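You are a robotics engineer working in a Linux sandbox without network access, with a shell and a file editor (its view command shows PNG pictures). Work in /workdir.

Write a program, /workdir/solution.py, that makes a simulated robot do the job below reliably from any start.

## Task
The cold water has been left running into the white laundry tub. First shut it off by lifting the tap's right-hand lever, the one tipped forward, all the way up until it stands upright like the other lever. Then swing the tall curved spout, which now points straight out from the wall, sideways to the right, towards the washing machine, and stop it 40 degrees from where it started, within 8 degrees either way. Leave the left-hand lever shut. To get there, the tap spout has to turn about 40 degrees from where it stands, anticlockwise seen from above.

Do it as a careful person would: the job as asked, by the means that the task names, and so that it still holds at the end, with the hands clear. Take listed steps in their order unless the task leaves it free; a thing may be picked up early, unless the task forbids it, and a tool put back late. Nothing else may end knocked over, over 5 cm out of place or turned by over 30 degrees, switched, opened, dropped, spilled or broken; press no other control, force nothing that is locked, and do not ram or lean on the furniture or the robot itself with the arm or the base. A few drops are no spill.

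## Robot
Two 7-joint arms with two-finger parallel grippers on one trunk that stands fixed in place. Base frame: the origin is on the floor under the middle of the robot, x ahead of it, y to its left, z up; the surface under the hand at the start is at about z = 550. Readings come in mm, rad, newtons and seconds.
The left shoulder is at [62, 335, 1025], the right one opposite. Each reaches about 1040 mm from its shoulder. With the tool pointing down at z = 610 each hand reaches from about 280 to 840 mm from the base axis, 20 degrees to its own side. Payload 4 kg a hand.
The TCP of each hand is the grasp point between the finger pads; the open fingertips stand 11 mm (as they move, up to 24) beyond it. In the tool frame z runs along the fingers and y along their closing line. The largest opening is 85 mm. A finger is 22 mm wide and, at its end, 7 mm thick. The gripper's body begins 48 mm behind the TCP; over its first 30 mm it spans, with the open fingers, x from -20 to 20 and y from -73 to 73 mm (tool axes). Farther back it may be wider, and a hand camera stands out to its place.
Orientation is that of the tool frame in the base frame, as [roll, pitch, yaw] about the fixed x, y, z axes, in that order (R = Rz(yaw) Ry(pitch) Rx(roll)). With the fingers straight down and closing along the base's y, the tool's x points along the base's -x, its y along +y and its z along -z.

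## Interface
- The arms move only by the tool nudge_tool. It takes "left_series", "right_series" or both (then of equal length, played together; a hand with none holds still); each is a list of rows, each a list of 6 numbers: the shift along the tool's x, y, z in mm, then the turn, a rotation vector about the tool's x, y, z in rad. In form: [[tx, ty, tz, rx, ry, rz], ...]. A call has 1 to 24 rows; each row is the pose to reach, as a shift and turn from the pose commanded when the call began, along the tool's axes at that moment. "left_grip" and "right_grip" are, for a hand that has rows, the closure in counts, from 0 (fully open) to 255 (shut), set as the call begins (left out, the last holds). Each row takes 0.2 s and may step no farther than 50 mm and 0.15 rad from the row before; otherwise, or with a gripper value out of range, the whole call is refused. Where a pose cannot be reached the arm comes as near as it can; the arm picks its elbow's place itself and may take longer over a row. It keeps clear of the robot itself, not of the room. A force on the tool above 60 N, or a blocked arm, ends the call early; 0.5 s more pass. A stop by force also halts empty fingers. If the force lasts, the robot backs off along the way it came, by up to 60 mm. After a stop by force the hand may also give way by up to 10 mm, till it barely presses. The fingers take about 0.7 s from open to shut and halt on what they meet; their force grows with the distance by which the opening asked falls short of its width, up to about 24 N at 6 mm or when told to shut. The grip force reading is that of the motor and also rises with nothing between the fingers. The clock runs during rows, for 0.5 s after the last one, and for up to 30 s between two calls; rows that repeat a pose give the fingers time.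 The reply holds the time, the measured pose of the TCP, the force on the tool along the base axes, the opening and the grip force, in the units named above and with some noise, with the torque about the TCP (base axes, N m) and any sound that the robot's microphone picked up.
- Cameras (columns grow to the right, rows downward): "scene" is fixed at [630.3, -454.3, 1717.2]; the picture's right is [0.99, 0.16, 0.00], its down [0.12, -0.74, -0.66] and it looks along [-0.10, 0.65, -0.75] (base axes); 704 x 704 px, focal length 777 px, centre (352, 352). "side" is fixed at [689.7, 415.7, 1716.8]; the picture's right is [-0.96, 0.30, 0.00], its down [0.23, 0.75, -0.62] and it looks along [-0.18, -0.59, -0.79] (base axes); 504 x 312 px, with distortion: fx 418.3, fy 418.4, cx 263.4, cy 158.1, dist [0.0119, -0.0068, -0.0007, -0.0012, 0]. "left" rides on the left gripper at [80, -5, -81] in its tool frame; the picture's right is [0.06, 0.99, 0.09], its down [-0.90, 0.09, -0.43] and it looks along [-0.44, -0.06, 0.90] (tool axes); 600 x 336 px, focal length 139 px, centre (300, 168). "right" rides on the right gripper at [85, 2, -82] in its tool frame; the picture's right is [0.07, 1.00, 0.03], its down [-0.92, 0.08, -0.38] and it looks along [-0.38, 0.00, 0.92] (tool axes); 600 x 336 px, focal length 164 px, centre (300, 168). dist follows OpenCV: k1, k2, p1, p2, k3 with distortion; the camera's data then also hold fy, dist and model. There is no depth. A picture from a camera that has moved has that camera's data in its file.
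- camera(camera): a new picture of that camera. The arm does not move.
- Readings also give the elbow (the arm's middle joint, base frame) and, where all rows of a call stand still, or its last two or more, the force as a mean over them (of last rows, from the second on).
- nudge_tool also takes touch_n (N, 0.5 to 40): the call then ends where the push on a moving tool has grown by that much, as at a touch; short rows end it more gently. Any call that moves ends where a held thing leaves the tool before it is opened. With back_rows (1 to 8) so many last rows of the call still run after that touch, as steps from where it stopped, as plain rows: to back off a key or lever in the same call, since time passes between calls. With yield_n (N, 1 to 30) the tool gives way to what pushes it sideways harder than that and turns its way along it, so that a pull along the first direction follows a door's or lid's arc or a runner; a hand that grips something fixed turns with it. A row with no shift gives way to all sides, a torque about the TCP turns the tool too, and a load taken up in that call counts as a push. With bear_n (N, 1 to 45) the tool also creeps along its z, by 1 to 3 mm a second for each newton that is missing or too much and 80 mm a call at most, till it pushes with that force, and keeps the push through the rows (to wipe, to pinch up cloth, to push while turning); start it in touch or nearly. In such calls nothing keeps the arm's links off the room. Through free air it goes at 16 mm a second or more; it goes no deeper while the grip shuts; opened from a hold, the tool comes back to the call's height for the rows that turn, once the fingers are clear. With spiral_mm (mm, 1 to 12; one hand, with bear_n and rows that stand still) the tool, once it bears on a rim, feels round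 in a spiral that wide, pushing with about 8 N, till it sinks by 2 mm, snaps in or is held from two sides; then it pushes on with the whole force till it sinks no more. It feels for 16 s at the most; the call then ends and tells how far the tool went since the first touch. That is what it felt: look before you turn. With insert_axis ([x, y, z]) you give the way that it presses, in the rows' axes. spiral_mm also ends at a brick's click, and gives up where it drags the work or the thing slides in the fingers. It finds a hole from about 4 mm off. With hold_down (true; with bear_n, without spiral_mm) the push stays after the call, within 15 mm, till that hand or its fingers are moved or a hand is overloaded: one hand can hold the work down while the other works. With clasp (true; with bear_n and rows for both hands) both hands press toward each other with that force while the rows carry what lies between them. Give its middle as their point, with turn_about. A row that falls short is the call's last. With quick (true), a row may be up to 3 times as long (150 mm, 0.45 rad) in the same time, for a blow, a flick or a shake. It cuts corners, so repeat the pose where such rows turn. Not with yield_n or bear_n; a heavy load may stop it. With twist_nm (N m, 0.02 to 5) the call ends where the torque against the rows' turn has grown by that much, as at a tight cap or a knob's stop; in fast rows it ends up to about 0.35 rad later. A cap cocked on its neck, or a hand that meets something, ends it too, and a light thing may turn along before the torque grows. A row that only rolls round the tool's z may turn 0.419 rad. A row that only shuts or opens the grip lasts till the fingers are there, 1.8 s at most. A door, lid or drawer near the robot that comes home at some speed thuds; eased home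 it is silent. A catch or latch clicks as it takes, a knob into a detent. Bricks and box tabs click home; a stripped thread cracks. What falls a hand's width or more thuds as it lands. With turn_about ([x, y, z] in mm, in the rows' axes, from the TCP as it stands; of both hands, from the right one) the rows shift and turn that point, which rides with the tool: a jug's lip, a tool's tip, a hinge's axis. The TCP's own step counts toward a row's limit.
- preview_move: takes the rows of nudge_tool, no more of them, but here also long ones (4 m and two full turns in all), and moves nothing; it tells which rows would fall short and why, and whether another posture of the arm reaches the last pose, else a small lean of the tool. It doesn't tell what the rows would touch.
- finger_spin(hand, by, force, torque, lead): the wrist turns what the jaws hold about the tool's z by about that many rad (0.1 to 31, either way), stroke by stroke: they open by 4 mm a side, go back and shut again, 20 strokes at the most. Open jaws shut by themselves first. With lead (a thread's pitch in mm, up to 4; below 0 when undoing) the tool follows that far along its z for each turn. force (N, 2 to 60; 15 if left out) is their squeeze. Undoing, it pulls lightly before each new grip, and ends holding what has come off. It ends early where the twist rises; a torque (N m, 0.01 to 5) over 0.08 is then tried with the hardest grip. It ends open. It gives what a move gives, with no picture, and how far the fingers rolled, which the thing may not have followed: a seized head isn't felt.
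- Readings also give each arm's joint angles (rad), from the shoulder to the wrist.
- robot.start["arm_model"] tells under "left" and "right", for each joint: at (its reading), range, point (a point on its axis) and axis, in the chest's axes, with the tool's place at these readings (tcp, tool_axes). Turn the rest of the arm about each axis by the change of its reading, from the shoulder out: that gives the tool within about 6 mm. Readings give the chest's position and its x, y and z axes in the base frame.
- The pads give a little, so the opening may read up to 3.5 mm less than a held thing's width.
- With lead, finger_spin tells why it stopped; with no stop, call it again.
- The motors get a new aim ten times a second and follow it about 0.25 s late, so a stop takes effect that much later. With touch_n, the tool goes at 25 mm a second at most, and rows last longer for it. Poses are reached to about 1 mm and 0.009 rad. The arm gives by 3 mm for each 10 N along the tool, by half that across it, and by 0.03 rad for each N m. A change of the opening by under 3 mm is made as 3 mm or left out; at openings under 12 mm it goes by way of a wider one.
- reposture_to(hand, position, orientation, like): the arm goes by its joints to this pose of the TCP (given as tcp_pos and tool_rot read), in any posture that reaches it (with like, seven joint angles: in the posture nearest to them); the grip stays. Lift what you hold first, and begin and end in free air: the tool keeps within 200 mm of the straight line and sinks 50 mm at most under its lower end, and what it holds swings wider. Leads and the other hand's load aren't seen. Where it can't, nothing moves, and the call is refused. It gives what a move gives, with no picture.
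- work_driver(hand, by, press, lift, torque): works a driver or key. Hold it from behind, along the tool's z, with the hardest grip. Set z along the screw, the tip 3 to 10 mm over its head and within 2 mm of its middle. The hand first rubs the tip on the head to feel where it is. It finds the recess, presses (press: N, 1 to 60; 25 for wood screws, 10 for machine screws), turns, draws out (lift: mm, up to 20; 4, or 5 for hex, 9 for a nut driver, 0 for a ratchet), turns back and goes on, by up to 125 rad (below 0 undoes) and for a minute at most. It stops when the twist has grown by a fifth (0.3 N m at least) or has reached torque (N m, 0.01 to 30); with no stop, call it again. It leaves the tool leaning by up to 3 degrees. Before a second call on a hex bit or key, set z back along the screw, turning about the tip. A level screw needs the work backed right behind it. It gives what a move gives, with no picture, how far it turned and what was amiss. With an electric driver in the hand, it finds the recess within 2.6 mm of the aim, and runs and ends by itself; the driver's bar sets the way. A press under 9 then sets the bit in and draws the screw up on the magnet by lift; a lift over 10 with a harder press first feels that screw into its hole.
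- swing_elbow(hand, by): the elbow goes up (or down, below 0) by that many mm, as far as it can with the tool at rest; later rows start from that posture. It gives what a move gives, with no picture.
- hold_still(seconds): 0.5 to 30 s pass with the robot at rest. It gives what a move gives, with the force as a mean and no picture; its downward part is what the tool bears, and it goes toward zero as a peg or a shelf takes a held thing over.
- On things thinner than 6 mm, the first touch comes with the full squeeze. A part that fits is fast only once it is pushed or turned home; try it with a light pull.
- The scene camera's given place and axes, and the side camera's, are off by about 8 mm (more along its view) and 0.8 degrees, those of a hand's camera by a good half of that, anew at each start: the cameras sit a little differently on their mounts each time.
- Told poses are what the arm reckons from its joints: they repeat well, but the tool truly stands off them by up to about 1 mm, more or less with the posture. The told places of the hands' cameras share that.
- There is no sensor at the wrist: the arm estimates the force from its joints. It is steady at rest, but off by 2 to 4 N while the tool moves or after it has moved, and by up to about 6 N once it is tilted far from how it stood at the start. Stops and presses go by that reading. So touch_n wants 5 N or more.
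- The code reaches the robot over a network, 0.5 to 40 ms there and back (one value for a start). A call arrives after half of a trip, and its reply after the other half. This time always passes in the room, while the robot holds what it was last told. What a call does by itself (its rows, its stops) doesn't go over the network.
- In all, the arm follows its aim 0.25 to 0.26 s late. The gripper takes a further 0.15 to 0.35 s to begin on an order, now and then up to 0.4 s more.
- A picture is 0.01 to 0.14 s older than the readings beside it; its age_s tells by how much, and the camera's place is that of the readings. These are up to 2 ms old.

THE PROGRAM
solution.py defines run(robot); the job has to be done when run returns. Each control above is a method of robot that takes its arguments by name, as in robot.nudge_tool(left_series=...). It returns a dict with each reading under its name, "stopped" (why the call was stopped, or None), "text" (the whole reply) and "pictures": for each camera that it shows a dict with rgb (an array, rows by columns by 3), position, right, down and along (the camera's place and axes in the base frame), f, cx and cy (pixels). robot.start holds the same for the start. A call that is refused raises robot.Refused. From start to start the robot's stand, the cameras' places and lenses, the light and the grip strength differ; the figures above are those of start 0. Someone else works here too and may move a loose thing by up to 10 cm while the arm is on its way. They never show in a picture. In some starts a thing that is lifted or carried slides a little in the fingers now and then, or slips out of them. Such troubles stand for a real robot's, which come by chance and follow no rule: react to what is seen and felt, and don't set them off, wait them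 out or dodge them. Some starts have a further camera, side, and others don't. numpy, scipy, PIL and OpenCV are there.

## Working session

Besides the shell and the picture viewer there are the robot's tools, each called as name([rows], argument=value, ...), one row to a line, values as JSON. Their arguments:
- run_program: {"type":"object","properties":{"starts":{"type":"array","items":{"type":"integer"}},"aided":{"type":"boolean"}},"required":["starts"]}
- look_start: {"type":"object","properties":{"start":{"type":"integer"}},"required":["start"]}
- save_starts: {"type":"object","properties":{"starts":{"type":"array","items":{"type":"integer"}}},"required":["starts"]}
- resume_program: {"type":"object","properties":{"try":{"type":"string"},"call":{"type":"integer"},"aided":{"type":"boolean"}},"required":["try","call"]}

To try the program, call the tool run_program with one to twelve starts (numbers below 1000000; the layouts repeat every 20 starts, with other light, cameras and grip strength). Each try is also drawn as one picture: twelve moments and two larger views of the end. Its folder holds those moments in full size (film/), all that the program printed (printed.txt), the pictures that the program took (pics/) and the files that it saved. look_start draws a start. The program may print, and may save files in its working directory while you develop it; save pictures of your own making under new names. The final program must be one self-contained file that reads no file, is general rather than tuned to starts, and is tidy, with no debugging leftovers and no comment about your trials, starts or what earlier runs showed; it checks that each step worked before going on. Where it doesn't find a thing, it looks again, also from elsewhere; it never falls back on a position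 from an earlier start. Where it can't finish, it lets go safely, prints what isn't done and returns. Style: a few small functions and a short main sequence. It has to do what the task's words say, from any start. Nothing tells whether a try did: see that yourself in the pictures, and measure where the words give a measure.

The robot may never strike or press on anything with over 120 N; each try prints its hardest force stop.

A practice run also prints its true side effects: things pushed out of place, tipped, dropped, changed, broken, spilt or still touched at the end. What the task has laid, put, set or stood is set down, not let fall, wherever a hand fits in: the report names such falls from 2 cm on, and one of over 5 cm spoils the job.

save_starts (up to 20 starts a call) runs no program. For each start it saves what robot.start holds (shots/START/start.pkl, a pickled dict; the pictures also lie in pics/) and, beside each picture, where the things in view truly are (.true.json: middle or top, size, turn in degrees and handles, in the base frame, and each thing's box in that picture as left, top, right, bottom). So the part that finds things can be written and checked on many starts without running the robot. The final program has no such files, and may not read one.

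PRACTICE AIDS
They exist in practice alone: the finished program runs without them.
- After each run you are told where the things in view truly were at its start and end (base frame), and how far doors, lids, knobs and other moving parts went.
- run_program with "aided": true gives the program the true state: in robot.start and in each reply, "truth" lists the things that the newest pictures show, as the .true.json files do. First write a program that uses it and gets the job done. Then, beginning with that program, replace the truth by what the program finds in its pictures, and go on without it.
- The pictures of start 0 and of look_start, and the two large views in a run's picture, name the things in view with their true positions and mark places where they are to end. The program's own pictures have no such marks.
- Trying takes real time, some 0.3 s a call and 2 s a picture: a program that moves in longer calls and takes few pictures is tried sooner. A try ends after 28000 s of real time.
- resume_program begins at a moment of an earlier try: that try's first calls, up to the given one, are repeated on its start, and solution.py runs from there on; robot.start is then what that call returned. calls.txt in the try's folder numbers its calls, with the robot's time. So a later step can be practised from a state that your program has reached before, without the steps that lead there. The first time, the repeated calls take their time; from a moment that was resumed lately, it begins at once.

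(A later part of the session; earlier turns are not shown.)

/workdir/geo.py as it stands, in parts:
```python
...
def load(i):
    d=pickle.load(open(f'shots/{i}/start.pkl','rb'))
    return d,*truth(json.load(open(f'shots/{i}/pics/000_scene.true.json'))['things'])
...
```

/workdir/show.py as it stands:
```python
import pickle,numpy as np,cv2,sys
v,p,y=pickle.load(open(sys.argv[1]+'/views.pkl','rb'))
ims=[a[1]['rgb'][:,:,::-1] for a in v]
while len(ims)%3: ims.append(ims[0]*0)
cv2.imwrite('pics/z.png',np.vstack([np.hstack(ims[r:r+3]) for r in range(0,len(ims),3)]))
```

run_program(starts=[0,5,11,4,16,9,3,19], aided=true)

```text
start 0: the program ran to its end; ended at 49 s after 30 calls; force stops 0; side effects: none; picture: runs/005_start0/film.png
truly, at the start (base frame, mm): cold tap middle [780.0, 4.0, 917.0], turned to 70.0 degrees (shut 0.0, open 85.0); tap spout middle [723.0, 69.0, 1130.0], turned to 0.0 degrees (shut 0.0, open 60.0)
truly, at the end (base frame, mm): cold tap middle [799.0, 3.0, 930.0], turned to -0.0 degrees (shut 0.0, open 85.0); tap spout middle [740.0, 19.0, 1130.0], turned to 40.0 degrees (shut 0.0, open 60.0); laundry tablet middle [639.0, -330.0, 864.0], turned -86.0 degrees; laundry tablet middle [642.0, -378.0, 864.0], turned -77.0 degrees; laundry tablet tray middle [642.0, -378.0, 859.0], turned -86.0 degrees; washer hot valve middle [763.0, -422.0, 1088.0], turned to 90.0 degrees (shut 0.0, open 90.0); laundry tablet middle [646.0, -426.0, 864.0], turned -68.0 degrees; washer cold valve middle [760.0, -522.0, 1088.0], turned to 90.0 degrees (shut 0.0, open 90.0); hot tap middle [803.0, 130.0, 930.0], turned to 0.0 degrees (shut 0.0, open 85.0)
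truly, parts that move: cold tap turns from 0 (shut) to 85 (open) degrees: 70 at the start, -0 to 70 on the way, -0 at the end; tap spout turns from 0 (shut) to 60 (open) degrees: 0 at the start, 0 to 40 on the way, 40 at the end; washer hot valve turns from 0 (shut) to 90 (open) degrees: 90 at the start, 90 to 90 on the way, 90 at the end; washer cold valve turns from 0 (shut) to 90 (open) degrees: 90 at the start, 90 to 90 on the way, 90 at the end; hot tap turns from 0 (shut) to 85 (open) degrees: 0 at the start, 0 to 0 on the way, 0 at the end; washing machine soap drawer slides from 0 (shut) to 200 (open) mm: 0 at the start, 0 to 0 on the way, 0 at the end

start 5: the program ran to its end; ended at 50 s after 30 calls; force stops 0; side effects: none; picture: runs/005_start5/film.png
truly, at the start (base frame, mm): cold tap middle [807.0, -141.0, 918.0], turned to 70.0 degrees (shut 0.0, open 85.0); tap spout middle [756.0, -71.0, 1131.0], turned to 0.0 degrees (shut 0.0, open 60.0)
truly, at the end (base frame, mm): cold tap middle [826.0, -144.0, 931.0], turned to -0.0 degrees (shut 0.0, open 85.0); tap spout middle [768.0, -123.0, 1131.0], turned to 40.1 degrees (shut 0.0, open 60.0); laundry tablet middle [637.0, -462.0, 866.0], turned -91.0 degrees; laundry tablet middle [636.0, -510.0, 866.0], turned -82.0 degrees; laundry tablet tray middle [636.0, -510.0, 861.0], turned -91.0 degrees; washer hot valve middle [753.0, -564.0, 1089.0], turned to 90.0 degrees (shut 0.0, open 90.0); laundry tablet middle [636.0, -558.0, 866.0], turned -73.0 degrees; washer cold valve middle [741.0, -663.0, 1089.0], turned to 90.0 degrees (shut 0.0, open 90.0); hot tap middle [841.0, -17.0, 931.0], turned to 0.0 degrees (shut 0.0, open 85.0)
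truly, parts that move: cold tap turns from 0 (shut) to 85 (open) degrees: 70 at the start, -0 to 70 on the way, -0 at the end; tap spout turns from 0 (shut) to 60 (open) degrees: 0 at the start, 0 to 40.1 on the way, 40.1 at the end; washer hot valve turns from 0 (shut) to 90 (open) degrees: 90 at the start, 90 to 90 on the way, 90 at the end; washer cold valve turns from 0 (shut) to 90 (open) degrees: 90 at the start, 90 to 90 on the way, 90 at the end; hot tap turns from 0 (shut) to 85 (open) degrees: 0 at the start, 0 to 0 on the way, 0 at the end; washing machine soap drawer slides from 0 (shut) to 200 (open) mm: 0 at the start, 0 to 0 on the way, 0 at the end

start 11: the program ran to its end; ended at 52 s after 30 calls; force stops 0; side effects: none; picture: runs/005_start11/film.png
truly, at the start (base frame, mm): cold tap middle [824.0, 120.0, 908.0], turned to 70.0 degrees (shut 0.0, open 85.0); tap spout middle [761.0, 179.0, 1121.0], turned to 0.0 degrees (shut 0.0, open 60.0)
truly, at the end (base frame, mm): cold tap middle [844.0, 121.0, 921.0], turned to -0.0 degrees (shut 0.0, open 85.0); tap spout middle [783.0, 130.0, 1121.0], turned to 39.9 degrees (shut 0.0, open 60.0); laundry tablet middle [721.0, -228.0, 855.0], turned -80.0 degrees; laundry tablet middle [730.0, -275.0, 855.0], turned -71.0 degrees; laundry tablet tray middle [730.0, -275.0, 850.0], turned -80.0 degrees; washer hot valve middle [855.0, -305.0, 1079.0], turned to 90.0 degrees (shut 0.0, open 90.0); laundry tablet middle [739.0, -322.0, 855.0], turned -62.0 degrees; washer cold valve middle [863.0, -405.0, 1079.0], turned to 90.0 degrees (shut 0.0, open 90.0); hot tap middle [834.0, 248.0, 921.0], turned to 0.0 degrees (shut 0.0, open 85.0)
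truly, parts that move: cold tap turns from 0 (shut) to 85 (open) degrees: 70 at the start, -0 to 70 on the way, -0 at the end; tap spout turns from 0 (shut) to 60 (open) degrees: 0 at the start, -0.1 to 39.9 on the way, 39.9 at the end; washer hot valve turns from 0 (shut) to 90 (open) degrees: 90 at the start, 90 to 90 on the way, 90 at the end; washer cold valve turns from 0 (shut) to 90 (open) degrees: 90 at the start, 90 to 90 on the way, 90 at the end; hot tap turns from 0 (shut) to 85 (open) degrees: 0 at the start, 0 to 0 on the way, 0 at the end; washing machine soap drawer slides from 0 (shut) to 200 (open) mm: 0 at the start, 0 to 0 on the way, 0 at the end

start 4: the program ran to its end; ended at 49 s after 30 calls; force stops 0; side effects: none; picture: runs/005_start4/film.png
truly, at the start (base frame, mm): cold tap middle [865.0, -60.0, 917.0], turned to 70.0 degrees (shut 0.0, open 85.0); tap spout middle [812.0, 9.0, 1130.0], turned to 0.0 degrees (shut 0.0, open 60.0)
truly, at the end (base frame, mm): cold tap middle [884.0, -62.0, 931.0], turned to -0.0 degrees (shut 0.0, open 85.0); tap spout middle [825.0, -43.0, 1130.0], turned to 39.7 degrees (shut 0.0, open 60.0); laundry tablet middle [704.0, -385.0, 865.0], turned -89.0 degrees; laundry tablet middle [705.0, -433.0, 865.0], turned -80.0 degrees; laundry tablet tray middle [705.0, -433.0, 860.0], turned -89.0 degrees; washer hot valve middle [824.0, -484.0, 1088.0], turned to 90.0 degrees (shut 0.0, open 90.0); laundry tablet middle [706.0, -481.0, 865.0], turned -71.0 degrees; washer cold valve middle [814.0, -584.0, 1088.0], turned to 90.0 degrees (shut 0.0, open 90.0); hot tap middle [895.0, 65.0, 931.0], turned to 0.0 degrees (shut 0.0, open 85.0)
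truly, parts that move: cold tap turns from 0 (shut) to 85 (open) degrees: 70 at the start, -0 to 70 on the way, -0 at the end; tap spout turns from 0 (shut) to 60 (open) degrees: 0 at the start, 0 to 39.7 on the way, 39.7 at the end; washer hot valve turns from 0 (shut) to 90 (open) degrees: 90 at the start, 90 to 90 on the way, 90 at the end; washer cold valve turns from 0 (shut) to 90 (open) degrees: 90 at the start, 90 to 90 on the way, 90 at the end; hot tap turns from 0 (shut) to 85 (open) degrees: 0 at the start, 0 to 0 on the way, 0 at the end; washing machine soap drawer slides from 0 (shut) to 200 (open) mm: 0 at the start, 0 to 0 on the way, 0 at the end

start 16: the program ran to its end; ended at 50 s after 30 calls; force stops 0; side effects: none; picture: runs/005_start16/film.png
truly, at the start (base frame, mm): cold tap middle [871.0, 74.0, 913.0], turned to 70.0 degrees (shut 0.0, open 85.0); tap spout middle [806.0, 131.0, 1126.0], turned to 0.0 degrees (shut 0.0, open 60.0)
truly, at the end (base frame, mm): cold tap middle [890.0, 76.0, 927.0], turned to -0.0 degrees (shut 0.0, open 85.0); tap spout middle [828.0, 84.0, 1126.0], turned to 39.2 degrees (shut 0.0, open 60.0); laundry tablet middle [777.0, -276.0, 861.0], turned -78.0 degrees; laundry tablet middle [787.0, -323.0, 861.0], turned -69.0 degrees; laundry tablet tray middle [787.0, -323.0, 856.0], turned -78.0 degrees; washer hot valve middle [913.0, -350.0, 1085.0], turned to 90.0 degrees (shut 0.0, open 90.0); laundry tablet middle [797.0, -370.0, 861.0], turned -60.0 degrees; washer cold valve middle [923.0, -450.0, 1085.0], turned to 90.0 degrees (shut 0.0, open 90.0); hot tap middle [877.0, 203.0, 927.0], turned to 0.0 degrees (shut 0.0, open 85.0)
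truly, parts that move: cold tap turns from 0 (shut) to 85 (open) degrees: 70 at the start, -0 to 70 on the way, -0 at the end; tap spout turns from 0 (shut) to 60 (open) degrees: 0 at the start, 0 to 39.2 on the way, 39.2 at the end; washer hot valve turns from 0 (shut) to 90 (open) degrees: 90 at the start, 90 to 90 on the way, 90 at the end; washer cold valve turns from 0 (shut) to 90 (open) degrees: 90 at the start, 90 to 90 on the way, 90 at the end; hot tap turns from 0 (shut) to 85 (open) degrees: 0 at the start, 0 to 0 on the way, 0 at the end; washing machine soap drawer slides from 0 (shut) to 200 (open) mm: 0 at the start, 0 to 0 on the way, 0 at the end

start 9: the program ran to its end; ended at 52 s after 30 calls; force stops 0; side effects: none; picture: runs/005_start9/film.png
truly, at the start (base frame, mm): cold tap middle [836.0, -27.0, 918.0], turned to 70.0 degrees (shut 0.0, open 85.0); tap spout middle [777.0, 36.0, 1131.0], turned to 0.0 degrees (shut 0.0, open 60.0)
truly, at the end (base frame, mm): cold tap middle [855.0, -27.0, 932.0], turned to -0.0 degrees (shut 0.0, open 85.0); tap spout middle [796.0, -14.0, 1131.0], turned to 40.2 degrees (shut 0.0, open 60.0); laundry tablet middle [711.0, -368.0, 866.0], turned -83.0 degrees; laundry tablet middle [716.0, -415.0, 866.0], turned -74.0 degrees; laundry tablet tray middle [716.0, -415.0, 861.0], turned -83.0 degrees; washer hot valve middle [840.0, -454.0, 1090.0], turned to 90.0 degrees (shut 0.0, open 90.0); laundry tablet middle [722.0, -463.0, 866.0], turned -65.0 degrees; washer cold valve middle [841.0, -554.0, 1090.0], turned to 90.0 degrees (shut 0.0, open 90.0); hot tap middle [854.0, 100.0, 932.0], turned to 0.0 degrees (shut 0.0, open 85.0)
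truly, parts that move: cold tap turns from 0 (shut) to 85 (open) degrees: 70 at the start, -0 to 70 on the way, -0 at the end; tap spout turns from 0 (shut) to 60 (open) degrees: 0 at the start, 0 to 40.2 on the way, 40.2 at the end; washer hot valve turns from 0 (shut) to 90 (open) degrees: 90 at the start, 90 to 90 on the way, 90 at the end; washer cold valve turns from 0 (shut) to 90 (open) degrees: 90 at the start, 90 to 90 on the way, 90 at the end; hot tap turns from 0 (shut) to 85 (open) degrees: 0 at the start, 0 to 0 on the way, 0 at the end; washing machine soap drawer slides from 0 (shut) to 200 (open) mm: 0 at the start, 0 to 0 on the way, 0 at the end

start 3: the program ran to its end; ended at 55 s after 30 calls; force stops 0; side effects: none; picture: runs/005_start3/film.png
truly, at the start (base frame, mm): cold tap middle [826.0, 80.0, 926.0], turned to 70.0 degrees (shut 0.0, open 85.0); tap spout middle [762.0, 138.0, 1139.0], turned to 0.0 degrees (shut 0.0, open 60.0)
truly, at the end (base frame, mm): cold tap middle [845.0, 82.0, 940.0], turned to -0.0 degrees (shut 0.0, open 85.0); tap spout middle [784.0, 91.0, 1139.0], turned to 39.5 degrees (shut 0.0, open 60.0); laundry tablet middle [729.0, -269.0, 874.0], turned -79.0 degrees; laundry tablet middle [738.0, -316.0, 874.0], turned -70.0 degrees; laundry tablet tray middle [738.0, -316.0, 869.0], turned -79.0 degrees; washer hot valve middle [864.0, -344.0, 1098.0], turned to 90.0 degrees (shut 0.0, open 90.0); laundry tablet middle [748.0, -363.0, 874.0], turned -61.0 degrees; washer cold valve middle [874.0, -444.0, 1098.0], turned to 90.0 degrees (shut 0.0, open 90.0); hot tap middle [833.0, 209.0, 940.0], turned to 0.0 degrees (shut 0.0, open 85.0)
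truly, parts that move: cold tap turns from 0 (shut) to 85 (open) degrees: 70 at the start, -0 to 70 on the way, -0 at the end; tap spout turns from 0 (shut) to 60 (open) degrees: 0 at the start, 0 to 39.5 on the way, 39.5 at the end; washer hot valve turns from 0 (shut) to 90 (open) degrees: 90 at the start, 90 to 90 on the way, 90 at the end; washer cold valve turns from 0 (shut) to 90 (open) degrees: 90 at the start, 90 to 90 on the way, 90 at the end; hot tap turns from 0 (shut) to 85 (open) degrees: 0 at the start, 0 to 0 on the way, 0 at the end; washing machine soap drawer slides from 0 (shut) to 200 (open) mm: 0 at the start, 0 to 0 on the way, 0 at the end

start 19: the program ran to its end; ended at 51 s after 30 calls; force stops 0; side effects: none; picture: runs/005_start19/film.png
truly, at the start (base frame, mm): cold tap middle [833.0, 36.0, 927.0], turned to 70.0 degrees (shut 0.0, open 85.0); tap spout middle [770.0, 96.0, 1140.0], turned to 0.0 degrees (shut 0.0, open 60.0)
truly, at the end (base frame, mm): cold tap middle [852.0, 37.0, 941.0], turned to -0.0 degrees (shut 0.0, open 85.0); tap spout middle [791.0, 48.0, 1140.0], turned to 39.3 degrees (shut 0.0, open 60.0); laundry tablet middle [725.0, -310.0, 875.0], turned -80.0 degrees; laundry tablet middle [733.0, -357.0, 875.0], turned -71.0 degrees; laundry tablet tray middle [733.0, -357.0, 870.0], turned -80.0 degrees; washer hot valve middle [858.0, -390.0, 1098.0], turned to 90.0 degrees (shut 0.0, open 90.0); laundry tablet middle [741.0, -405.0, 875.0], turned -62.0 degrees; washer cold valve middle [864.0, -489.0, 1098.0], turned to 90.0 degrees (shut 0.0, open 90.0); hot tap middle [844.0, 164.0, 941.0], turned to 0.0 degrees (shut 0.0, open 85.0)
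truly, parts that move: cold tap turns from 0 (shut) to 85 (open) degrees: 70 at the start, -0 to 70 on the way, -0 at the end; tap spout turns from 0 (shut) to 60 (open) degrees: 0 at the start, -0.1 to 39.3 on the way, 39.3 at the end; washer hot valve turns from 0 (shut) to 90 (open) degrees: 90 at the start, 90 to 90 on the way, 90 at the end; washer cold valve turns from 0 (shut) to 90 (open) degrees: 90 at the start, 90 to 90 on the way, 90 at the end; hot tap turns from 0 (shut) to 85 (open) degrees: 0 at the start, 0 to 0 on the way, 0 at the end; washing machine soap drawer slides from 0 (shut) to 200 (open) mm: 0 at the start, 0 to 0 on the way, 0 at the end
```

```bash
cd /workdir; for s in 3 16; do cat runs/005_start$s/log.txt; done; for s in 0 5 11 4 9 19; do grep -E 'GO|stopped|^\[' runs/005_start$s/log.txt;tail -1 runs/005_start$s/log.txt; done; python3 show.py runs/005_start19
```

```text
4.8 GO None [-0.2 -0.3 -0.7] 0.005 [-0.911, 0.309, -1.22, 1.843, -0.546, 0.417, 2.876] [126.9, -431.9, 1427.9] [-0.7, 0.2, 0.2]
15.1 GO None [ 0.2 -0.  -0.1] 0.005 [0.26, 0.864, 0.735, 1.679, 1.21, -1.723, 0.569] [374.0, -254.0, 1295.0] [-0.6, 0.4, -0.6]
18.2 None [-0.4  0.5 -0.3] 0.005 [0.344, 0.649, 0.489, 1.887, 1.033, -1.372, -0.714] [304.0, -249.1, 1358.0] [-1.0, -1.3, -2.0]
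21.3 None [0.6 0.2 0.2] 0.007 [0.312, 0.833, 0.068, 1.745, 0.66, -0.953, -1.957] [357.8, -239.1, 1308.0] [-0.6, -1.1, -0.4]
22.8 None [-0.5 -0.3 -0.4] 0.007 [0.866, 0.935, 0.419, 1.84, -0.086, -0.859, -1.874] [285.1, -74.0, 1272.0] [-0.8, -1.5, -0.8]
24.4 None [ 0.9 -0.5 -0.5] 0.004 [0.784, 0.99, 0.407, 1.655, -0.017, -0.747, -1.913] [314.0, -85.0, 1253.0] [-0.8, -1.4, -1.0]
25.9 None [-1.7 -0.1 -3.4] 0.011 [0.782, 0.951, 0.4, 1.656, -0.005, -0.709, -1.906] [308.1, -91.9, 1267.1] [-1.1, -0.5, -8.4]
27.4 None [ 0.5 -0.5  2.2] 0.006 [0.775, 0.925, 0.412, 1.625, 0.019, -0.668, -1.92] [305.0, -98.0, 1276.0] [-2.6, -2.8, -8.1]
28.9 None [-0.2 -0.6  1.4] 0.007 [0.754, 0.915, 0.4, 1.574, 0.044, -0.616, -1.925] [308.1, -105.0, 1280.0] [-4.7, -4.2, -8.5]
30.7 None [-0.6 -0.4  2.3] 0.006 [0.714, 0.915, 0.374, 1.499, 0.089, -0.55, -1.934] [317.0, -114.9, 1280.0] [-7.7, -4.3, -4.9]
33.2 stopped in row 10  [-9.6 -0.7  7.2] 0.009 [0.7, 0.923, 0.368, 1.454, 0.101, -0.527, -1.944] [322.1, -116.9, 1277.2] [-6.4, -3.7, -2.8]
[0.840066   0.20246989 7.3498237 ]
35.5 None [ 0.   1.  -4.6] 0.009 [0.278, 0.836, 0.009, 1.742, 0.665, -0.92, -1.923] [362.1, -250.1, 1307.1] [-1.3, 0.4, -1.0]
39.4 None [ 1.1 -0.9  0.3] 0.004 [0.302, 0.644, 0.429, 1.883, 1.04, -1.346, -0.695] [304.8, -260.1, 1360.0] [-1.1, -0.2, -2.0]
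41.9 None [-0.1  0.1  0.3] 0.012 [0.752, 0.578, 0.328, 2.089, 0.354, -1.155, -0.332] [233.0, -175.8, 1376.1] [-0.9, -1.2, -0.2]
44.2 None [-1. -1.  0.] 0.006 [0.775, 0.667, 0.305, 1.871, 0.295, -1.011, -0.351] [251.0, -151.0, 1354.0] [-1.8, -0.9, -1.9]
22.4
50.2 None [-1.  -1.  -0.4] 0.011 [0.187, 0.991, 0.309, 1.105, 1.312, -1.62, -1.084] [408.2, -269.9, 1254.2] [-3.7, -0.5, -0.8]
53.8 None [-0.5  1.2  0.5] 0.005 [0.082, 0.976, 0.34, 1.157, 1.344, -1.74, -1.054] [409.0, -306.9, 1259.0] [-0.1, 0.2, -2.5]
55.3 None [-0.6 -0.3  0.8] 0.003 [0.183, 0.611, 0.41, 2.046, 1.077, -1.529, -0.567] [299.9, -291.1, 1368.0] [-0.6, 0.0, -0.2]
4.9 GO None [-0.2  0.2  0.2] 0.006 [-0.824, 0.522, -1.271, 1.737, -0.005, 0.384, 2.461] [192.0, -486.9, 1393.0] [2.0, 0.8, -0.1]
12.7 GO None [-0.1 -0.4 -0.5] 0.004 [0.316, 1.04, 0.944, 1.506, 1.023, -1.843, 0.407] [410.1, -224.0, 1234.0] [3.4, -0.2, -0.8]
15.7 None [-0.5  0.3  1.3] 0.006 [0.37, 0.78, 0.607, 1.731, 0.993, -1.454, -0.819] [340.9, -228.0, 1321.0] [2.9, -0.8, -0.1]
18.8 None [-0.3  0.3 -1. ] 0.007 [0.326, 0.918, 0.161, 1.588, 0.744, -0.949, -2.105] [379.2, -228.1, 1280.0] [3.5, -1.2, 0.5]
20.3 None [ 0.5 -0.1 -0.4] 0.007 [0.792, 1.007, 0.429, 1.712, -0.005, -0.829, -1.936] [314.9, -80.0, 1247.2] [2.3, 0.2, 0.5]
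21.9 None [ 1.  -0.9  0.2] 0.003 [0.714, 1.063, 0.412, 1.513, 0.063, -0.7, -1.976] [343.0, -93.0, 1226.8] [3.4, 1.7, -0.1]
23.4 None [-1.5  0.1 -3.7] 0.009 [0.709, 1.028, 0.4, 1.517, 0.079, -0.672, -1.976] [337.9, -98.9, 1240.0] [3.1, -0.3, -7.3]
24.9 None [0.3 0.1 1.5] 0.002 [0.691, 0.995, 0.387, 1.48, 0.108, -0.616, -1.976] [337.1, -109.0, 1252.1] [2.1, -0.9, -7.9]
26.4 None [-0.4 -0.6  2.2] 0.004 [0.681, 0.991, 0.4, 1.428, 0.15, -0.569, -2.021] [338.0, -112.1, 1252.9] [0.4, -0.2, -7.6]
27.9 None [-0.9 -0.4  3. ] 0.006 [0.648, 1.002, 0.375, 1.349, 0.182, -0.511, -2.032] [346.9, -119.8, 1250.1] [-3.1, -2.6, -3.9]
30.5 stopped in row 10  [-8.9 -1.2  8. ] 0.011 [0.632, 1.009, 0.361, 1.292, 0.188, -0.464, -2.028] [352.1, -124.0, 1246.9] [-1.9, -2.8, -4.1]
[ 1.5633552  -0.26381944  8.1498237 ]
32.2 None [ 0.4 -0.2 -3.2] 0.009 [0.279, 0.918, 0.077, 1.587, 0.744, -0.909, -2.047] [383.0, -242.9, 1280.0] [2.9, 0.8, -0.6]
35.3 None [ 0.7 -0.4 -1.1] 0.009 [0.293, 0.759, 0.485, 1.721, 1.04, -1.389, -0.78] [340.8, -250.9, 1327.9] [2.6, -0.5, -1.1]
37.1 None [-0.3 -0.1 -0.2] 0.001 [0.733, 0.667, 0.41, 1.986, 0.415, -1.171, -0.438] [258.9, -159.0, 1353.9] [4.2, 0.4, 1.2]
38.7 None [0.7 1.2 0.6] 0.002 [0.742, 0.756, 0.379, 1.745, 0.391, -1.018, -0.483] [278.1, -138.0, 1329.0] [3.7, -0.5, -0.1]
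22.4
44.9 None [-1.2  2.5  0.4] 0.002 [0.171, 1.121, 0.372, 0.871, 1.236, -1.623, -1.203] [435.0, -271.0, 1206.0] [5.7, 4.3, 0.2]
48.4 None [ 0.  -3.5 -0.2] 0.007 [0.047, 1.115, 0.377, 0.897, 1.272, -1.747, -1.182] [439.1, -317.9, 1207.9] [3.3, -0.5, -0.2]
50.0 None [ 0.2 -0.3 -0.5] 0.008 [0.188, 0.719, 0.449, 1.901, 1.042, -1.557, -0.63] [335.0, -284.0, 1338.9] [4.9, 0.7, -0.3]
5.1 GO None [-0.1  0.2 -0.2] 0.004 [1.438, -0.37, 1.101, 2.136, -0.166, 0.286, 2.431] [49.1, -477.0, 1419.0] [-3.1, -0.2, 4.7]
11.6 GO None [-0.3  0.2 -0.2] 0.004 [0.077, 0.7, 0.572, 2.021, 1.332, -1.637, 0.834] [332.9, -314.9, 1345.0] [-5.1, 1.7, 5.8]
29.3 stopped in row 10  [-10.    0.4   4.9] 0.011 [0.621, 0.82, 0.216, 1.747, -0.168, -0.716, -1.637] [313.9, -155.0, 1310.9] [-10.2, -5.1, -0.6]
[0.51160344 0.09380448 5.0498237 ]
48.5 None [ 0.3 -0.2 -1.1] 0.006 [0.033, 0.536, 0.353, 2.351, 1.084, -1.607, -0.328] [277.2, -328.0, 1385.0] [-8.6, 1.2, 5.6]
4.7 GO None [0.2 0.  0.6] 0.005 [1.361, -0.576, 1.183, 2.087, 0.148, 0.415, 2.309] [21.8, -550.9, 1380.9] [0.6, 2.1, 1.6]
11.8 GO None [-0.1  0.5  0.4] 0.004 [-0.145, 0.771, 0.651, 1.89, 1.422, -1.787, 0.791] [352.1, -380.1, 1323.9] [0.7, 4.3, 1.5]
29.2 stopped in row 9 ( [-10.3   1.3   4.7] 0.012 [0.419, 0.792, 0.281, 1.836, 0.08, -0.796, -1.822] [337.0, -213.0, 1319.1] [-3.4, 2.8, 1.7]
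[0.10077889 0.0087461  4.8498237 ]
50.1 None [-0.1 -0.6 -0.1] 0.001 [-0.389, 0.545, 0.215, 2.243, 1.302, -1.585, -0.382] [261.1, -418.1, 1384.0] [0.8, 4.4, 2.0]
5.2 GO None [-0.1 -0.1 -0.1] 0.003 [-0.775, 0.363, -1.258, 1.888, -0.176, 0.246, 2.466] [156.0, -437.8, 1419.8] [-1.4, 0.2, -1.5]
13.6 GO None [-0.  -0.6 -0.8] 0.004 [0.461, 0.965, 0.937, 1.751, 1.025, -1.813, 0.536] [375.9, -182.1, 1260.1] [-0.9, -1.0, 0.6]
30.9 stopped in row 9 ( [-10.   -0.3   7.1] 0.006 [0.78, 0.993, 0.405, 1.375, -0.063, -0.476, -1.873] [315.9, -85.2, 1251.9] [-6.0, -2.1, -1.9]
[0.49526112 0.4817736  7.2498237 ]
51.8 None [-0.5  0.2 -0.5] 0.004 [0.354, 0.663, 0.48, 2.098, 0.923, -1.552, -0.518] [306.9, -245.1, 1355.2] [1.1, 0.6, -0.2]
5.2 GO None [-0.1  0.1  0.1] 0.003 [-1.225, 0.3, -1.361, 1.929, -0.574, 0.37, 2.902] [90.0, -445.2, 1428.7] [-0.2, -4.2, 0.9]
13.2 GO None [-0.4 -0.3 -0.3] 0.006 [0.117, 0.867, 0.785, 1.778, 1.201, -1.78, 0.63] [382.1, -300.0, 1294.0] [-0.1, -5.8, 0.1]
30.4 stopped in row 10  [-9.6  0.9  7.1] 0.009 [0.555, 0.909, 0.375, 1.543, 0.031, -0.588, -1.897] [347.1, -158.9, 1281.0] [-9.0, -4.1, 0.0]
[0.88200698 0.06225432 7.2498237 ]
48.8 None [-0.5 -0.1 -0.4] 0.009 [0.061, 0.623, 0.485, 2.145, 1.045, -1.618, -0.506] [308.1, -321.1, 1365.0] [0.4, -4.6, 0.1]
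5.2 GO None [-0.7  0.   0.2] 0.003 [-1.239, 0.349, -1.365, 1.897, -0.581, 0.469, 3.005] [95.1, -464.0, 1421.9] [-1.1, -0.1, -0.8]
13.8 GO None [-0.6  0.1  0.1] 0.004 [0.003, 0.826, 0.585, 1.703, 1.342, -1.696, 0.651] [372.0, -336.0, 1307.1] [-3.5, 3.5, -1.1]
31.0 stopped in row 10  [-11.    0.4   5.6] 0.009 [0.506, 0.871, 0.253, 1.6, 0.115, -0.644, -1.843] [345.1, -178.0, 1294.1] [-7.8, -4.2, -2.6]
[-0.47910524  0.61155714  5.7498237 ]
51.5 None [0.8 0.1 0.6] 0.007 [-0.051, 0.614, 0.365, 2.075, 1.18, -1.588, -0.517] [304.1, -347.9, 1366.9] [-1.7, 2.1, -0.1]
4.8 GO None [ 0.3 -0.4  0.6] 0.006 [-1.042, 0.312, -1.267, 1.85, -0.567, 0.463, 2.93] [114.0, -442.2, 1427.1] [3.5, 2.4, -1.1]
13.0 GO None [-0.2  0.1  0.2] 0.006 [0.213, 0.873, 0.775, 1.693, 1.215, -1.775, 0.576] [379.0, -267.9, 1291.9] [4.2, 1.1, -2.0]
30.6 stopped in row 10  [-9.4 -0.   7.9] 0.005 [0.644, 0.897, 0.367, 1.506, 0.145, -0.557, -1.969] [328.0, -136.1, 1284.9] [1.4, -0.9, -5.1]
[1.16271382 0.58247028 8.0498237 ]
50.7 None [-0.2  0.1  1. ] 0.004 [0.12, 0.614, 0.438, 2.056, 1.11, -1.578, -0.564] [304.0, -306.2, 1367.0] [7.8, 2.9, -3.2]
```

View /workdir/pics/z.png

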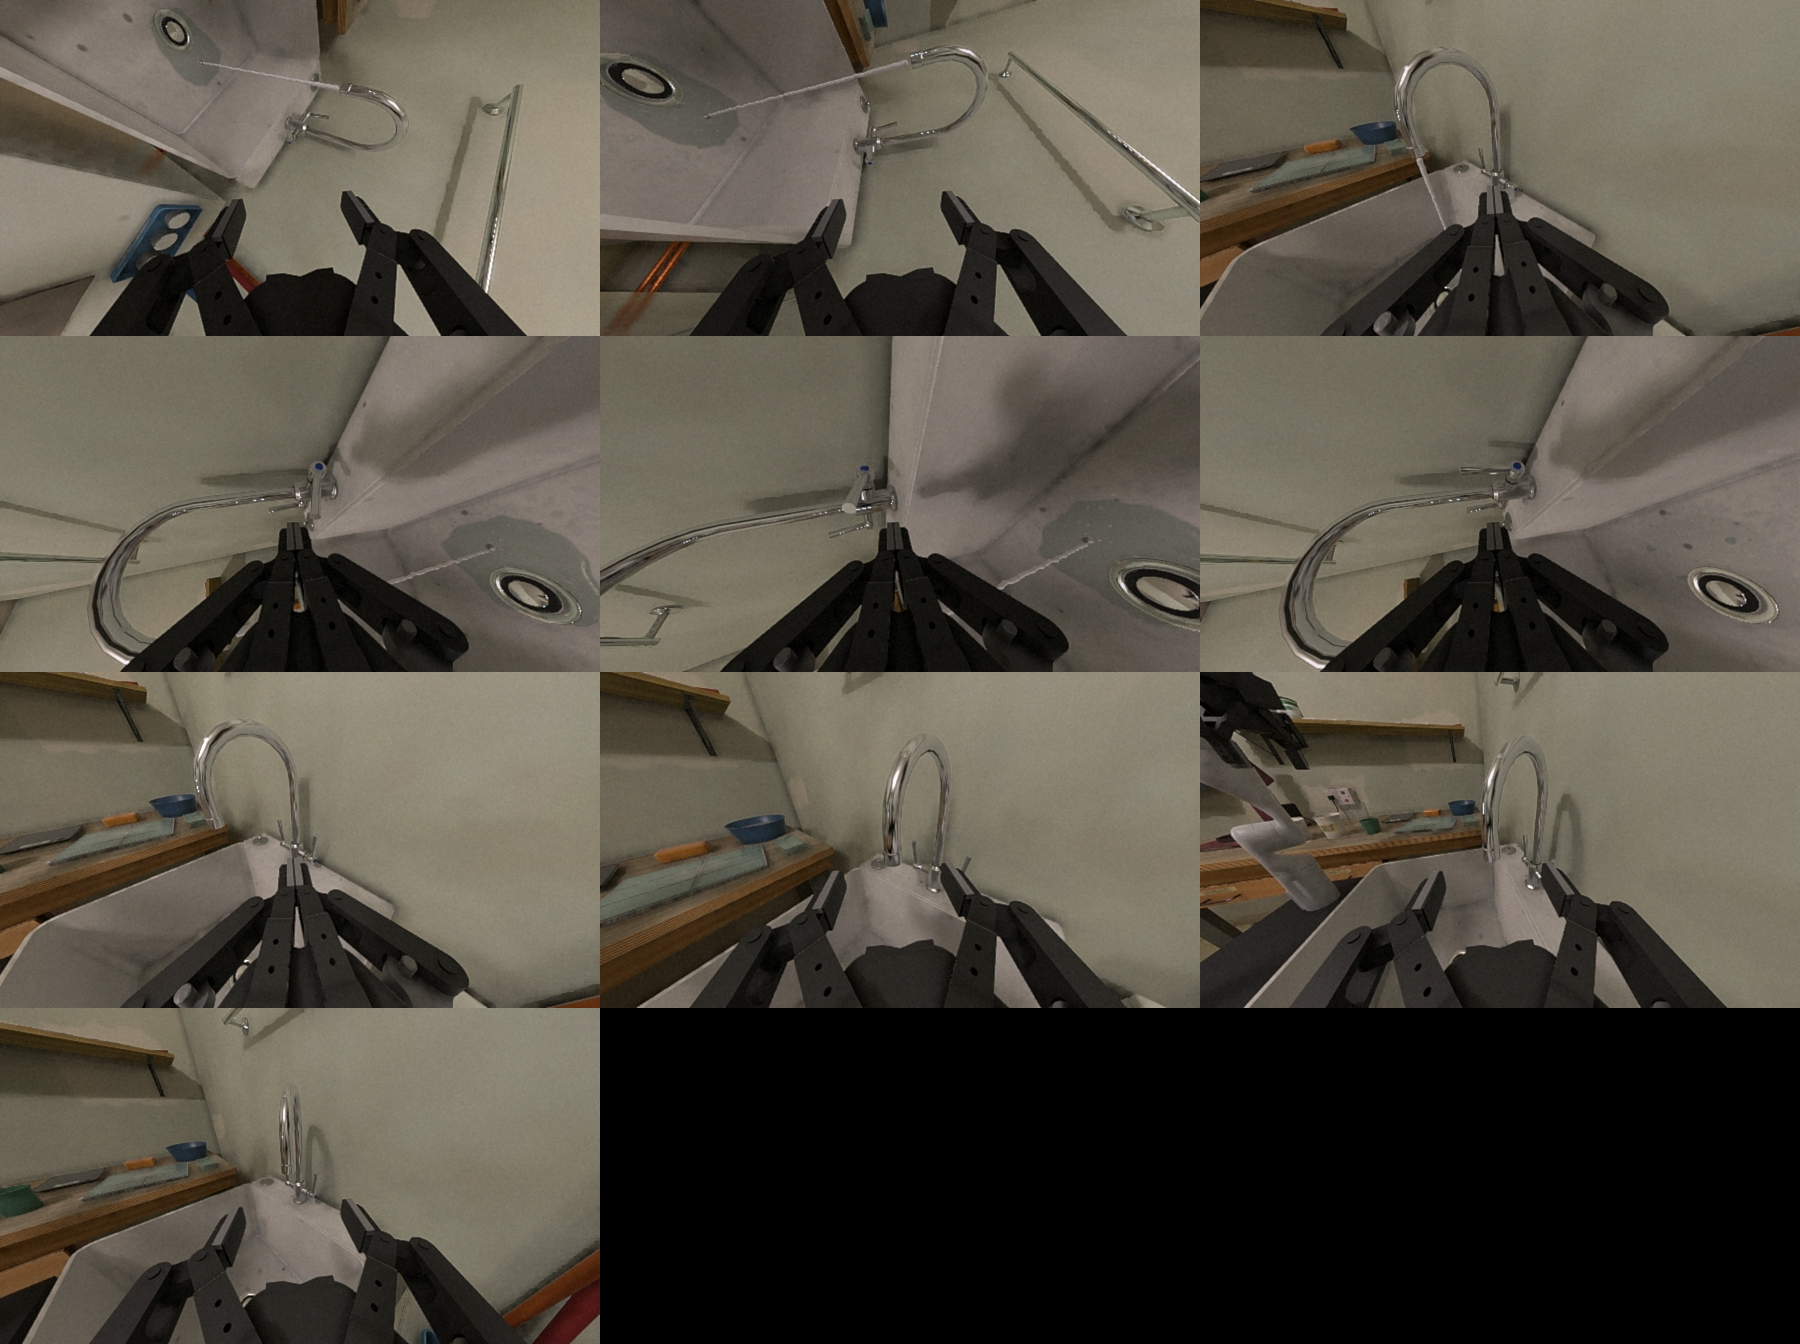

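save_starts(starts=[20,21,22,23,24,25,26,27,28,29,30,31,32,33,34,35,36,37,38,39])

```text
shots/20: start.pkl, pics/000_scene.true.json, pics/000_right.true.json, pics/000_left.true.json, pics/000_side.true.json
shots/21: start.pkl, pics/000_scene.true.json, pics/000_right.true.json, pics/000_left.true.json, pics/000_side.true.json
shots/22: start.pkl, pics/000_scene.true.json, pics/000_right.true.json, pics/000_left.true.json, pics/000_side.true.json
shots/23: start.pkl, pics/000_scene.true.json, pics/000_right.true.json, pics/000_left.true.json, pics/000_side.true.json
shots/24: start.pkl, pics/000_scene.true.json, pics/000_right.true.json, pics/000_left.true.json, pics/000_side.true.json
shots/25: start.pkl, pics/000_scene.true.json, pics/000_right.true.json, pics/000_left.true.json, pics/000_side.true.json
shots/26: start.pkl, pics/000_scene.true.json, pics/000_right.true.json, pics/000_left.true.json, pics/000_side.true.json
shots/27: start.pkl, pics/000_scene.true.json, pics/000_right.true.json, pics/000_left.true.json, pics/000_side.true.json
shots/28: start.pkl, pics/000_scene.true.json, pics/000_right.true.json, pics/000_left.true.json, pics/000_side.true.json
shots/29: start.pkl, pics/000_scene.true.json, pics/000_right.true.json, pics/000_left.true.json, pics/000_side.true.json
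shots/30: start.pkl, pics/000_scene.true.json, pics/000_right.true.json, pics/000_left.true.json, pics/000_side.true.json
shots/31: start.pkl, pics/000_scene.true.json, pics/000_right.true.json, pics/000_left.true.json, pics/000_side.true.json
shots/32: start.pkl, pics/000_scene.true.json, pics/000_right.true.json, pics/000_left.true.json, pics/000_side.true.json
shots/33: start.pkl, pics/000_scene.true.json, pics/000_right.true.json, pics/000_left.true.json, pics/000_side.true.json
shots/34: start.pkl, pics/000_scene.true.json, pics/000_right.true.json, pics/000_left.true.json, pics/000_side.true.json
shots/35: start.pkl, pics/000_scene.true.json, pics/000_right.true.json, pics/000_left.true.json, pics/000_side.true.json
shots/36: start.pkl, pics/000_scene.true.json, pics/000_right.true.json, pics/000_left.true.json, pics/000_side.true.json
shots/37: start.pkl, pics/000_scene.true.json, pics/000_right.true.json, pics/000_left.true.json, pics/000_side.true.json
shots/38: start.pkl, pics/000_scene.true.json, pics/000_right.true.json, pics/000_left.true.json, pics/000_side.true.json
shots/39: start.pkl, pics/000_scene.true.json, pics/000_right.true.json, pics/000_left.true.json, pics/000_side.true.json
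```

```bash
cd /workdir; cat > vis.py <<'E'
import cv2, numpy as np
from scipy.ndimage import map_coordinates
from scipy.optimize import least_squares
from scipy.spatial.transform import Rotation
ARCH=95.;RISER=167.;OUTLET=120.;TUBE=12.;ROD=5.5;HUB=np.array([0,-72.,-40]);CAP=np.array([0,-82.,-40])
def about_z(a): return Rotation.from_euler('z',a,degrees=True)
def place(tap,pts): return tap[:3]+about_z(tap[3]).apply(pts)
def spout_axis(swing=0.):
    bend=np.linspace(0,np.pi,25)
    x=np.r_[np.zeros(12),ARCH*(np.cos(bend)-1),np.full(3,-2*ARCH)]
    z=np.r_[np.linspace(10,RISER,13)[:-1],RISER+ARCH*np.sin(bend),np.linspace(RISER,OUTLET+8,4)[1:]]
    return about_z(swing).apply(np.c_[x,0*x,z])
def lever_axis(side,tilt):
    t=np.radians(tilt)
    return HUB*[1,side,1]+np.outer(np.linspace(22,72,6),[-np.sin(t),0,np.cos(t)])
class View:
    def __init__(s,pic):
        s.rgb=pic['rgb'].astype(np.float32);s.position=np.array(pic['position'])
        s.axes=np.array([pic['right'],pic['down'],pic['along']]);s.f=pic['f'];s.centre=np.array([pic['cx'],pic['cy']])-.5
        grey=cv2.GaussianBlur(np.log(s.rgb.mean(2)+15),(0,0),.7)
        s.slope=(cv2.Sobel(grey,-1,1,0)+1j*cv2.Sobel(grey,-1,0,1))/8
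    def project(s,pts,mount=np.zeros(6)):
        p=((pts-s.position)@s.axes.T-mount[:3])@Rotation.from_rotvec(mount[3:],degrees=True).as_matrix()
        d=np.maximum(p[...,2],1)
        return s.centre[0]+1j*s.centre[1]+s.f*(p[...,0]+1j*p[...,1])/d
def streaks(v,radius,k=.03):
    g=v.slope**2/(np.abs(v.slope)**2+k*k)
    g=np.dstack([g.real,g.imag]).astype(np.float32)
    g=cv2.GaussianBlur(g,(0,0),.6*radius)-cv2.GaussianBlur(g,(0,0),2*radius)
    g=np.pad(g[...,0]+1j*g[...,1],1)
    return g
def search(views,centre,span,step,yaws):
    grid=np.stack(np.meshgrid(*[np.arange(c-s,c+s+1,step) for c,s in zip(centre,span)]),-1).reshape(-1,3)
    score=np.zeros((len(yaws),len(grid)))
    for v in views:
        m=streaks(v,TUBE*v.f/np.linalg.norm(centre+[-ARCH,0,RISER]-v.position))
        for i,yaw in enumerate(yaws):
            px=v.project(grid[:,None]+about_z(yaw).apply(spout_axis()))
            t=np.gradient(px,axis=1);t/=np.abs(t)+1e-9
            val=m[np.clip(px.imag+1.5,0,m.shape[0]-1).astype(int),np.clip(px.real+1.5,0,m.shape[1]-1).astype(int)]
            score[i]+=np.minimum(-(val*t.conj()**2).real,CLIP).mean(1)/len(views)
    i,j=np.unravel_index(score.argmax(),score.shape)
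    far=np.linalg.norm(np.cross(grid-grid[j],(lambda d:d/np.linalg.norm(d))(grid[j]+[-ARCH,0,RISER]-views[0].position)),axis=1)>60
    return np.r_[grid[j],yaws[i]],score[i,j],score[:,far].max() if far.any() else 0
CLIP=.2
E
cat > t1.py <<'E'
import vis,geo,numpy as np,time,sys
np.set_printoptions(precision=1,suppress=True)
for i in range(int(sys.argv[1]),int(sys.argv[2])):
    d,p,yaw,_=geo.load(i);t=time.time()
    tap,s,s2=vis.search([vis.View(d['pictures']['scene'])],np.array([850,50,950.]),[160,320,60],10,np.arange(-15,16,7.5))
    print(i,p,'side' in d['pictures'],tap-np.r_[p,np.degrees(yaw)],round(s,3),round(s2,3),round(time.time()-t,1))
E
sleep 1; python3 t1.py 0 40
```

```text
0 [801.  67. 950.] True [  9.   13.  -50.   -5.7] 0.195 0.114 0.7
1 [886. 109. 946.] True [  4.   -9.  -16.   -1.5] 0.171 0.116 0.6
2 [835.  67. 944.] True [ 15.   -7.  -34.    4.8] 0.178 0.084 0.6
3 [839. 146. 960.] True [-19.  -26.  -50.    2.1] 0.179 0.116 0.5
4 [889.   2. 950.] True [ 11.   58.  -60.   -2.4] 0.199 0.132 0.6
5 [834. -80. 951.] True [ 16.   20.  -21.   -8.1] 0.195 0.116 0.6
6 [819. 131. 944.] True [ -9.   29.  -44.   -1.2] 0.193 0.11 0.5
7 [829.  13. 948.] True [ 41.   47.  -58.   -6.3] 0.192 0.114 0.5
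8 [869. 153. 956.] True [ 31.  -43.  -66.   11.1] 0.186 0.11 0.6
9 [855.  37. 952.] True [ 55.   53.  -62.   -8.4] 0.18 0.085 0.5
10 [866.  55. 958.] True [ -6.   15.  -28.    3.3] 0.195 0.083 0.5
11 [839. 185. 941.] True [ 31.  45. -51. -12.] 0.192 0.105 0.5
12 [880. 127. 958.] True [ 30.   53.  -68.   -5.4] 0.196 0.103 0.5
13 [874.  52. 957.] True [ 46.   -2.  -37.    8.7] 0.179 0.098 0.5
14 [848. 108. 958.] True [ 22.   -8.  -28.    3.9] 0.183 0.093 0.5
15 [847. 147. 952.] True [ 33.   53.  -52.  -10.8] 0.196 0.105 0.5
16 [883. 139. 946.] True [  7.   -9.  -46.    1.8] 0.19 0.126 0.5
17 [880.  68. 942.] True [ 30.   62.  -52.  -14.1] 0.196 0.108 0.5
18 [857. 112. 952.] True [ 13.  -22.  -32.    3.9] 0.189 0.117 0.5
19 [848. 101. 960.] True [ 32.   29.  -20.   -3.6] 0.191 0.1 0.5
20 [801.  67. 950.] True [ -1.  -17.  -50.    1.8] 0.179 0.114 0.5
21 [886. 109. 946.] True [ 64.  -59.  -56.   13.5] 0.177 0.103 0.5
22 [835.  67. 944.] True [ 25.   23.  -54.   -2.4] 0.198 0.114 0.5
23 [839. 146. 960.] True [ 41.  -36.  -30.    9.6] 0.186 0.09 0.5
24 [889.   2. 950.] True [ 21.  -22.  -50.    5.1] 0.186 0.105 0.5
25 [834. -80. 951.] True [ 56.  -40.  -61.    6.9] 0.178 0.087 0.5
26 [819. 131. 944.] True [ 61.  -51.  -54.    6.3] 0.176 0.082 0.6
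27 [829.  14. 948.] True [ 11.    6.  -28.   -6.6] 0.19 0.095 0.5
28 [869. 153. 956.] True [ 11.  -13.  -36.    3.6] 0.186 0.12 0.6
29 [855.  37. 952.] True [ 25.   33.  -42.   -8.4] 0.193 0.11 0.5
30 [866.  55. 958.] True [ 44.  -35.  -68.   10.8] 0.179 0.095 0.5
31 [839. 185. 941.] True [ 31. -25. -51.   3.] 0.172 0.088 0.5
32 [880. 127. 958.] True [ 10.   63.  -48.  -12.9] 0.193 0.105 0.5
33 [874.  52. 957.] True [ 46.  -22.  -67.    8.7] 0.172 0.094 0.5
34 [848. 108. 958.] True [ 22.   52.  -58.   -3.6] 0.198 0.111 0.5
35 [847. 147. 952.] True [ 53.   63.  -52.   -3.3] 0.197 0.101 0.5
36 [883. 139. 946.] True [ 27.   51.  -56.   -5.7] 0.197 0.119 0.5
37 [880.  68. 942.] True [ 50.  -38.  -52.    8.1] 0.186 0.115 0.6
38 [857. 112. 952.] True [ 13.  -12.  -42.    3.9] 0.188 0.098 0.6
39 [848. 101. 960.] True [  2.   29.  -50.  -11.1] 0.191 0.099 0.6
```

```bash
cd /workdir; cat >> vis.py <<'E'
def sample(img,px): return map_coordinates(img,[px.imag,px.real],order=1)
def outline(v,axis,radius,mount=np.zeros(6)):
    side=np.cross(np.gradient(axis,axis=0),axis-v.position);side*=radius/np.linalg.norm(side,axis=1)[:,None]
    a,b=v.project(axis+side,mount),v.project(axis-side,mount)
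    t=np.gradient(a+b);n=1j*t/np.abs(t);n*=np.sign((n.conj()*(a-b)).real)
    return np.r_[a,b],np.r_[n,-n]
def rims(v,px,out,reach,k=.02):
    d=np.arange(-reach,reach+4.01,.25)
    g=np.abs((sample(v.slope,px[:,None]+out[:,None]*d)*out.conj()[:,None]).real)
    peak=(g>=np.roll(g,1,1))&(g>=np.roll(g,-1,1))
    s=g/(g+k);n=len(d)-16
    score=(s[:,:n]-np.mean([s[:,j:j+n] for j in range(9,17)],0))*peak[:,:n]*(1-.4*(d[:n]/reach)**2)
    score[:,0]=0
    j=score.argmax(1)
    return px+out*d[j],np.clip(score.max(1),0,1)
def blue_cap(v,px,reach):
    r,g,b=np.moveaxis(v.rgb,2,0)
    blue=(b-(r+g)/2)/(v.rgb.mean(2)+20)
    rows,cols=np.indices(blue.shape);P=cols+1j*rows
    near=np.abs(P-px)<reach
    if not near.any(): return None
    blue=blue-np.median(blue[near])
    j=np.argmax(cv2.GaussianBlur(blue,(0,0),1)*near)
    if blue.flat[j]<.25: return None
    w=np.clip(blue-.35*blue.flat[j],0,None)*(np.abs(P-P.flat[j])<8)
    return (w*P).sum()/w.sum()
E
cat > cal.py <<'E'
import vis,pickle,glob,numpy as np,cv2
from vis import *
np.set_printoptions(precision=2,suppress=True,linewidth=200)
runs=[pickle.load(open(f,'rb')) for f in sorted(glob.glob('runs/005_*/views.pkl'))]
V=[(k,n,View(pic),np.r_[p,y]) for k,(vs,p,y) in enumerate(runs) for n,pic,_ in vs]
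def setm(x):
    vis.ARCH,vis.RISER,vis.TUBE,vis.ROD=x[:4];vis.HUB=np.array([0,x[4],-40]);vis.CAP=np.array([0,x[5],-40])
def parts(n): return [(vis.spout_axis(39.8 if n in 'ij' else 0),vis.TUBE),(vis.lever_axis(-1,0),vis.ROD),(vis.lever_axis(1,70 if n<'f' else 0),vis.ROD)]
def outl(x,k,n,v,tap):
    o=[outline(v,place(tap,a),r,x[6+6*k:12+6*k]) for a,r in parts(n)]
    return np.concatenate([a for a,b in o]),np.concatenate([b for a,b in o])
x=np.r_[95,163,12,5.5,-72,-82,np.zeros(6*len(runs))]
for reach in (8,5,3,2):
    setm(x);obs=[]
    for k,n,v,tap in V:
        px,out=outl(x,k,n,v,tap);e,w=rims(v,px,out,reach)
        w=w*(sample(cv2.erode(v.rgb.mean(2),np.ones((1,1))),px+3*out)>35)
        obs.append((e,out,w,blue_cap(v,v.project(place(tap,vis.CAP),x[6+6*k:12+6*k]),reach+3) if n in 'abcdefg' else None))
    def f(x):
        setm(x);r=[x[6:]/np.tile([4,4,5,.5,.5,.5],len(runs))*.5]
        for (k,n,v,tap),(e,out,w,c) in zip(V,obs):
            r.append(((outl(x,k,n,v,tap)[0]-e)*out.conj()).real*(w>.2))
            if c is not None:
                d=v.project(place(tap,vis.CAP),x[6+6*k:12+6*k])-c;r+=[[d.real,d.imag]]*10
        return np.concatenate(r)
    s=least_squares(f,x,loss='cauchy',f_scale=reach/4,max_nfev=8);x=s.x;print(x[:6],np.median(np.abs(s.fun)))
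print(x[6:].reshape(-1,6));pickle.dump(x,open('cal.pkl','wb'));setm(x)
ims=[]
for (k,n,v,tap),(e,out,w,c) in zip(V,obs):
    if c is not None: print(k,n,np.round(v.project(place(tap,vis.CAP),x[6+6*k:12+6*k])-c,1),end='; ')
    if k==0 and n in 'bcdefj':
        im=cv2.resize(v.rgb[:,:,::-1].astype(np.uint8),None,fx=3,fy=3,interpolation=cv2.INTER_CUBIC)
        for q in outl(x,k,n,v,tap)[0]: cv2.circle(im,(int(q.real*3+1.5),int(q.imag*3+1.5)),1,(0,255,255),-1)
        for q in e[w>.2]: cv2.circle(im,(int(q.real*3+1.5),int(q.imag*3+1.5)),1,(0,0,255),-1)
        ims.append(im[:700,500:1200])
cv2.imwrite('pics/z.png',np.vstack([np.hstack(ims[r:r+3]) for r in range(0,6,3)]))
E
time python3 cal.py
```

```text
[ 95.02 162.7   11.09   5.78 -70.61 -72.81] 0.49232607172257636
[ 94.72 163.06  11.06   5.87 -70.36 -72.84] 0.3872939555955681
[ 94.69 162.97  11.1    5.88 -70.49 -72.75] 0.2914827032680365
[ 94.69 162.97  11.12   5.86 -70.6  -72.68] 0.25407999103943624
[[-0.81  1.43  7.1   0.41 -0.13  0.1 ]
 [ 0.75  2.05  6.15 -0.02  0.01 -0.09]
 [ 5.37 -1.5  -3.1  -0.47 -0.56  0.63]
 [ 0.65  1.33 -2.25  0.62  0.29 -0.13]
 [ 5.18 -1.7  -2.59  0.23  0.11  0.09]
 [ 1.6  -4.77 -9.24  0.02  0.37 -0.09]
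 [ 5.24  3.42  6.35  0.14  0.34 -0.02]
 [ 5.15 -3.63  0.28  0.6  -0.14  0.38]]
0 b (0.1-0j); 0 c (-0.2+0.1j); 0 e (0.3+0.3j); 0 f (-0-0.4j); 0 g (-0.1-0.1j); 1 a (0.2-0.2j); 1 b (-0+0j); 1 c (-0.4+0.2j); 1 e (0.2+0j); 1 f (0.9-0.2j); 1 g (-0.4+0.1j); 2 c (-0.2+0.9j); 2 d (0.5+0.1j); 2 e (0.1-0.8j); 2 f (0.1-0.2j); 2 g 0.9j; 3 b (-0.3-0.5j); 3 c (-0.5+0.4j); 3 d (1.1+0.1j); 3 e (0.8-0.8j); 3 f (0.8+0.3j); 3 g (-0.5+0.7j); 4 b (-0.4-0.1j); 4 c (-0.5+0.3j); 4 d (0.5-0.1j); 4 e (0.2+0.2j); 4 f (0.4-0.1j); 4 g (-0.4+0j); 5 d (-0.3-0.2j); 5 e (-0.1-0.4j); 5 f (-0.2-0.3j); 6 b (-0.1+0.1j); 6 c (-0.1+0j); 6 d (0.2+0j); 6 e (-0.1-0.4j); 6 f (0.2+0.1j); 6 g (-0.1-0.4j); 7 b (0.3+0.1j); 7 c (-0.3-0.5j); 7 e (-0.6+0.2j); 7 g (-0.1-0.5j); 
real	1m12.395s
user	1m14.531s
sys	0m0.882s
```

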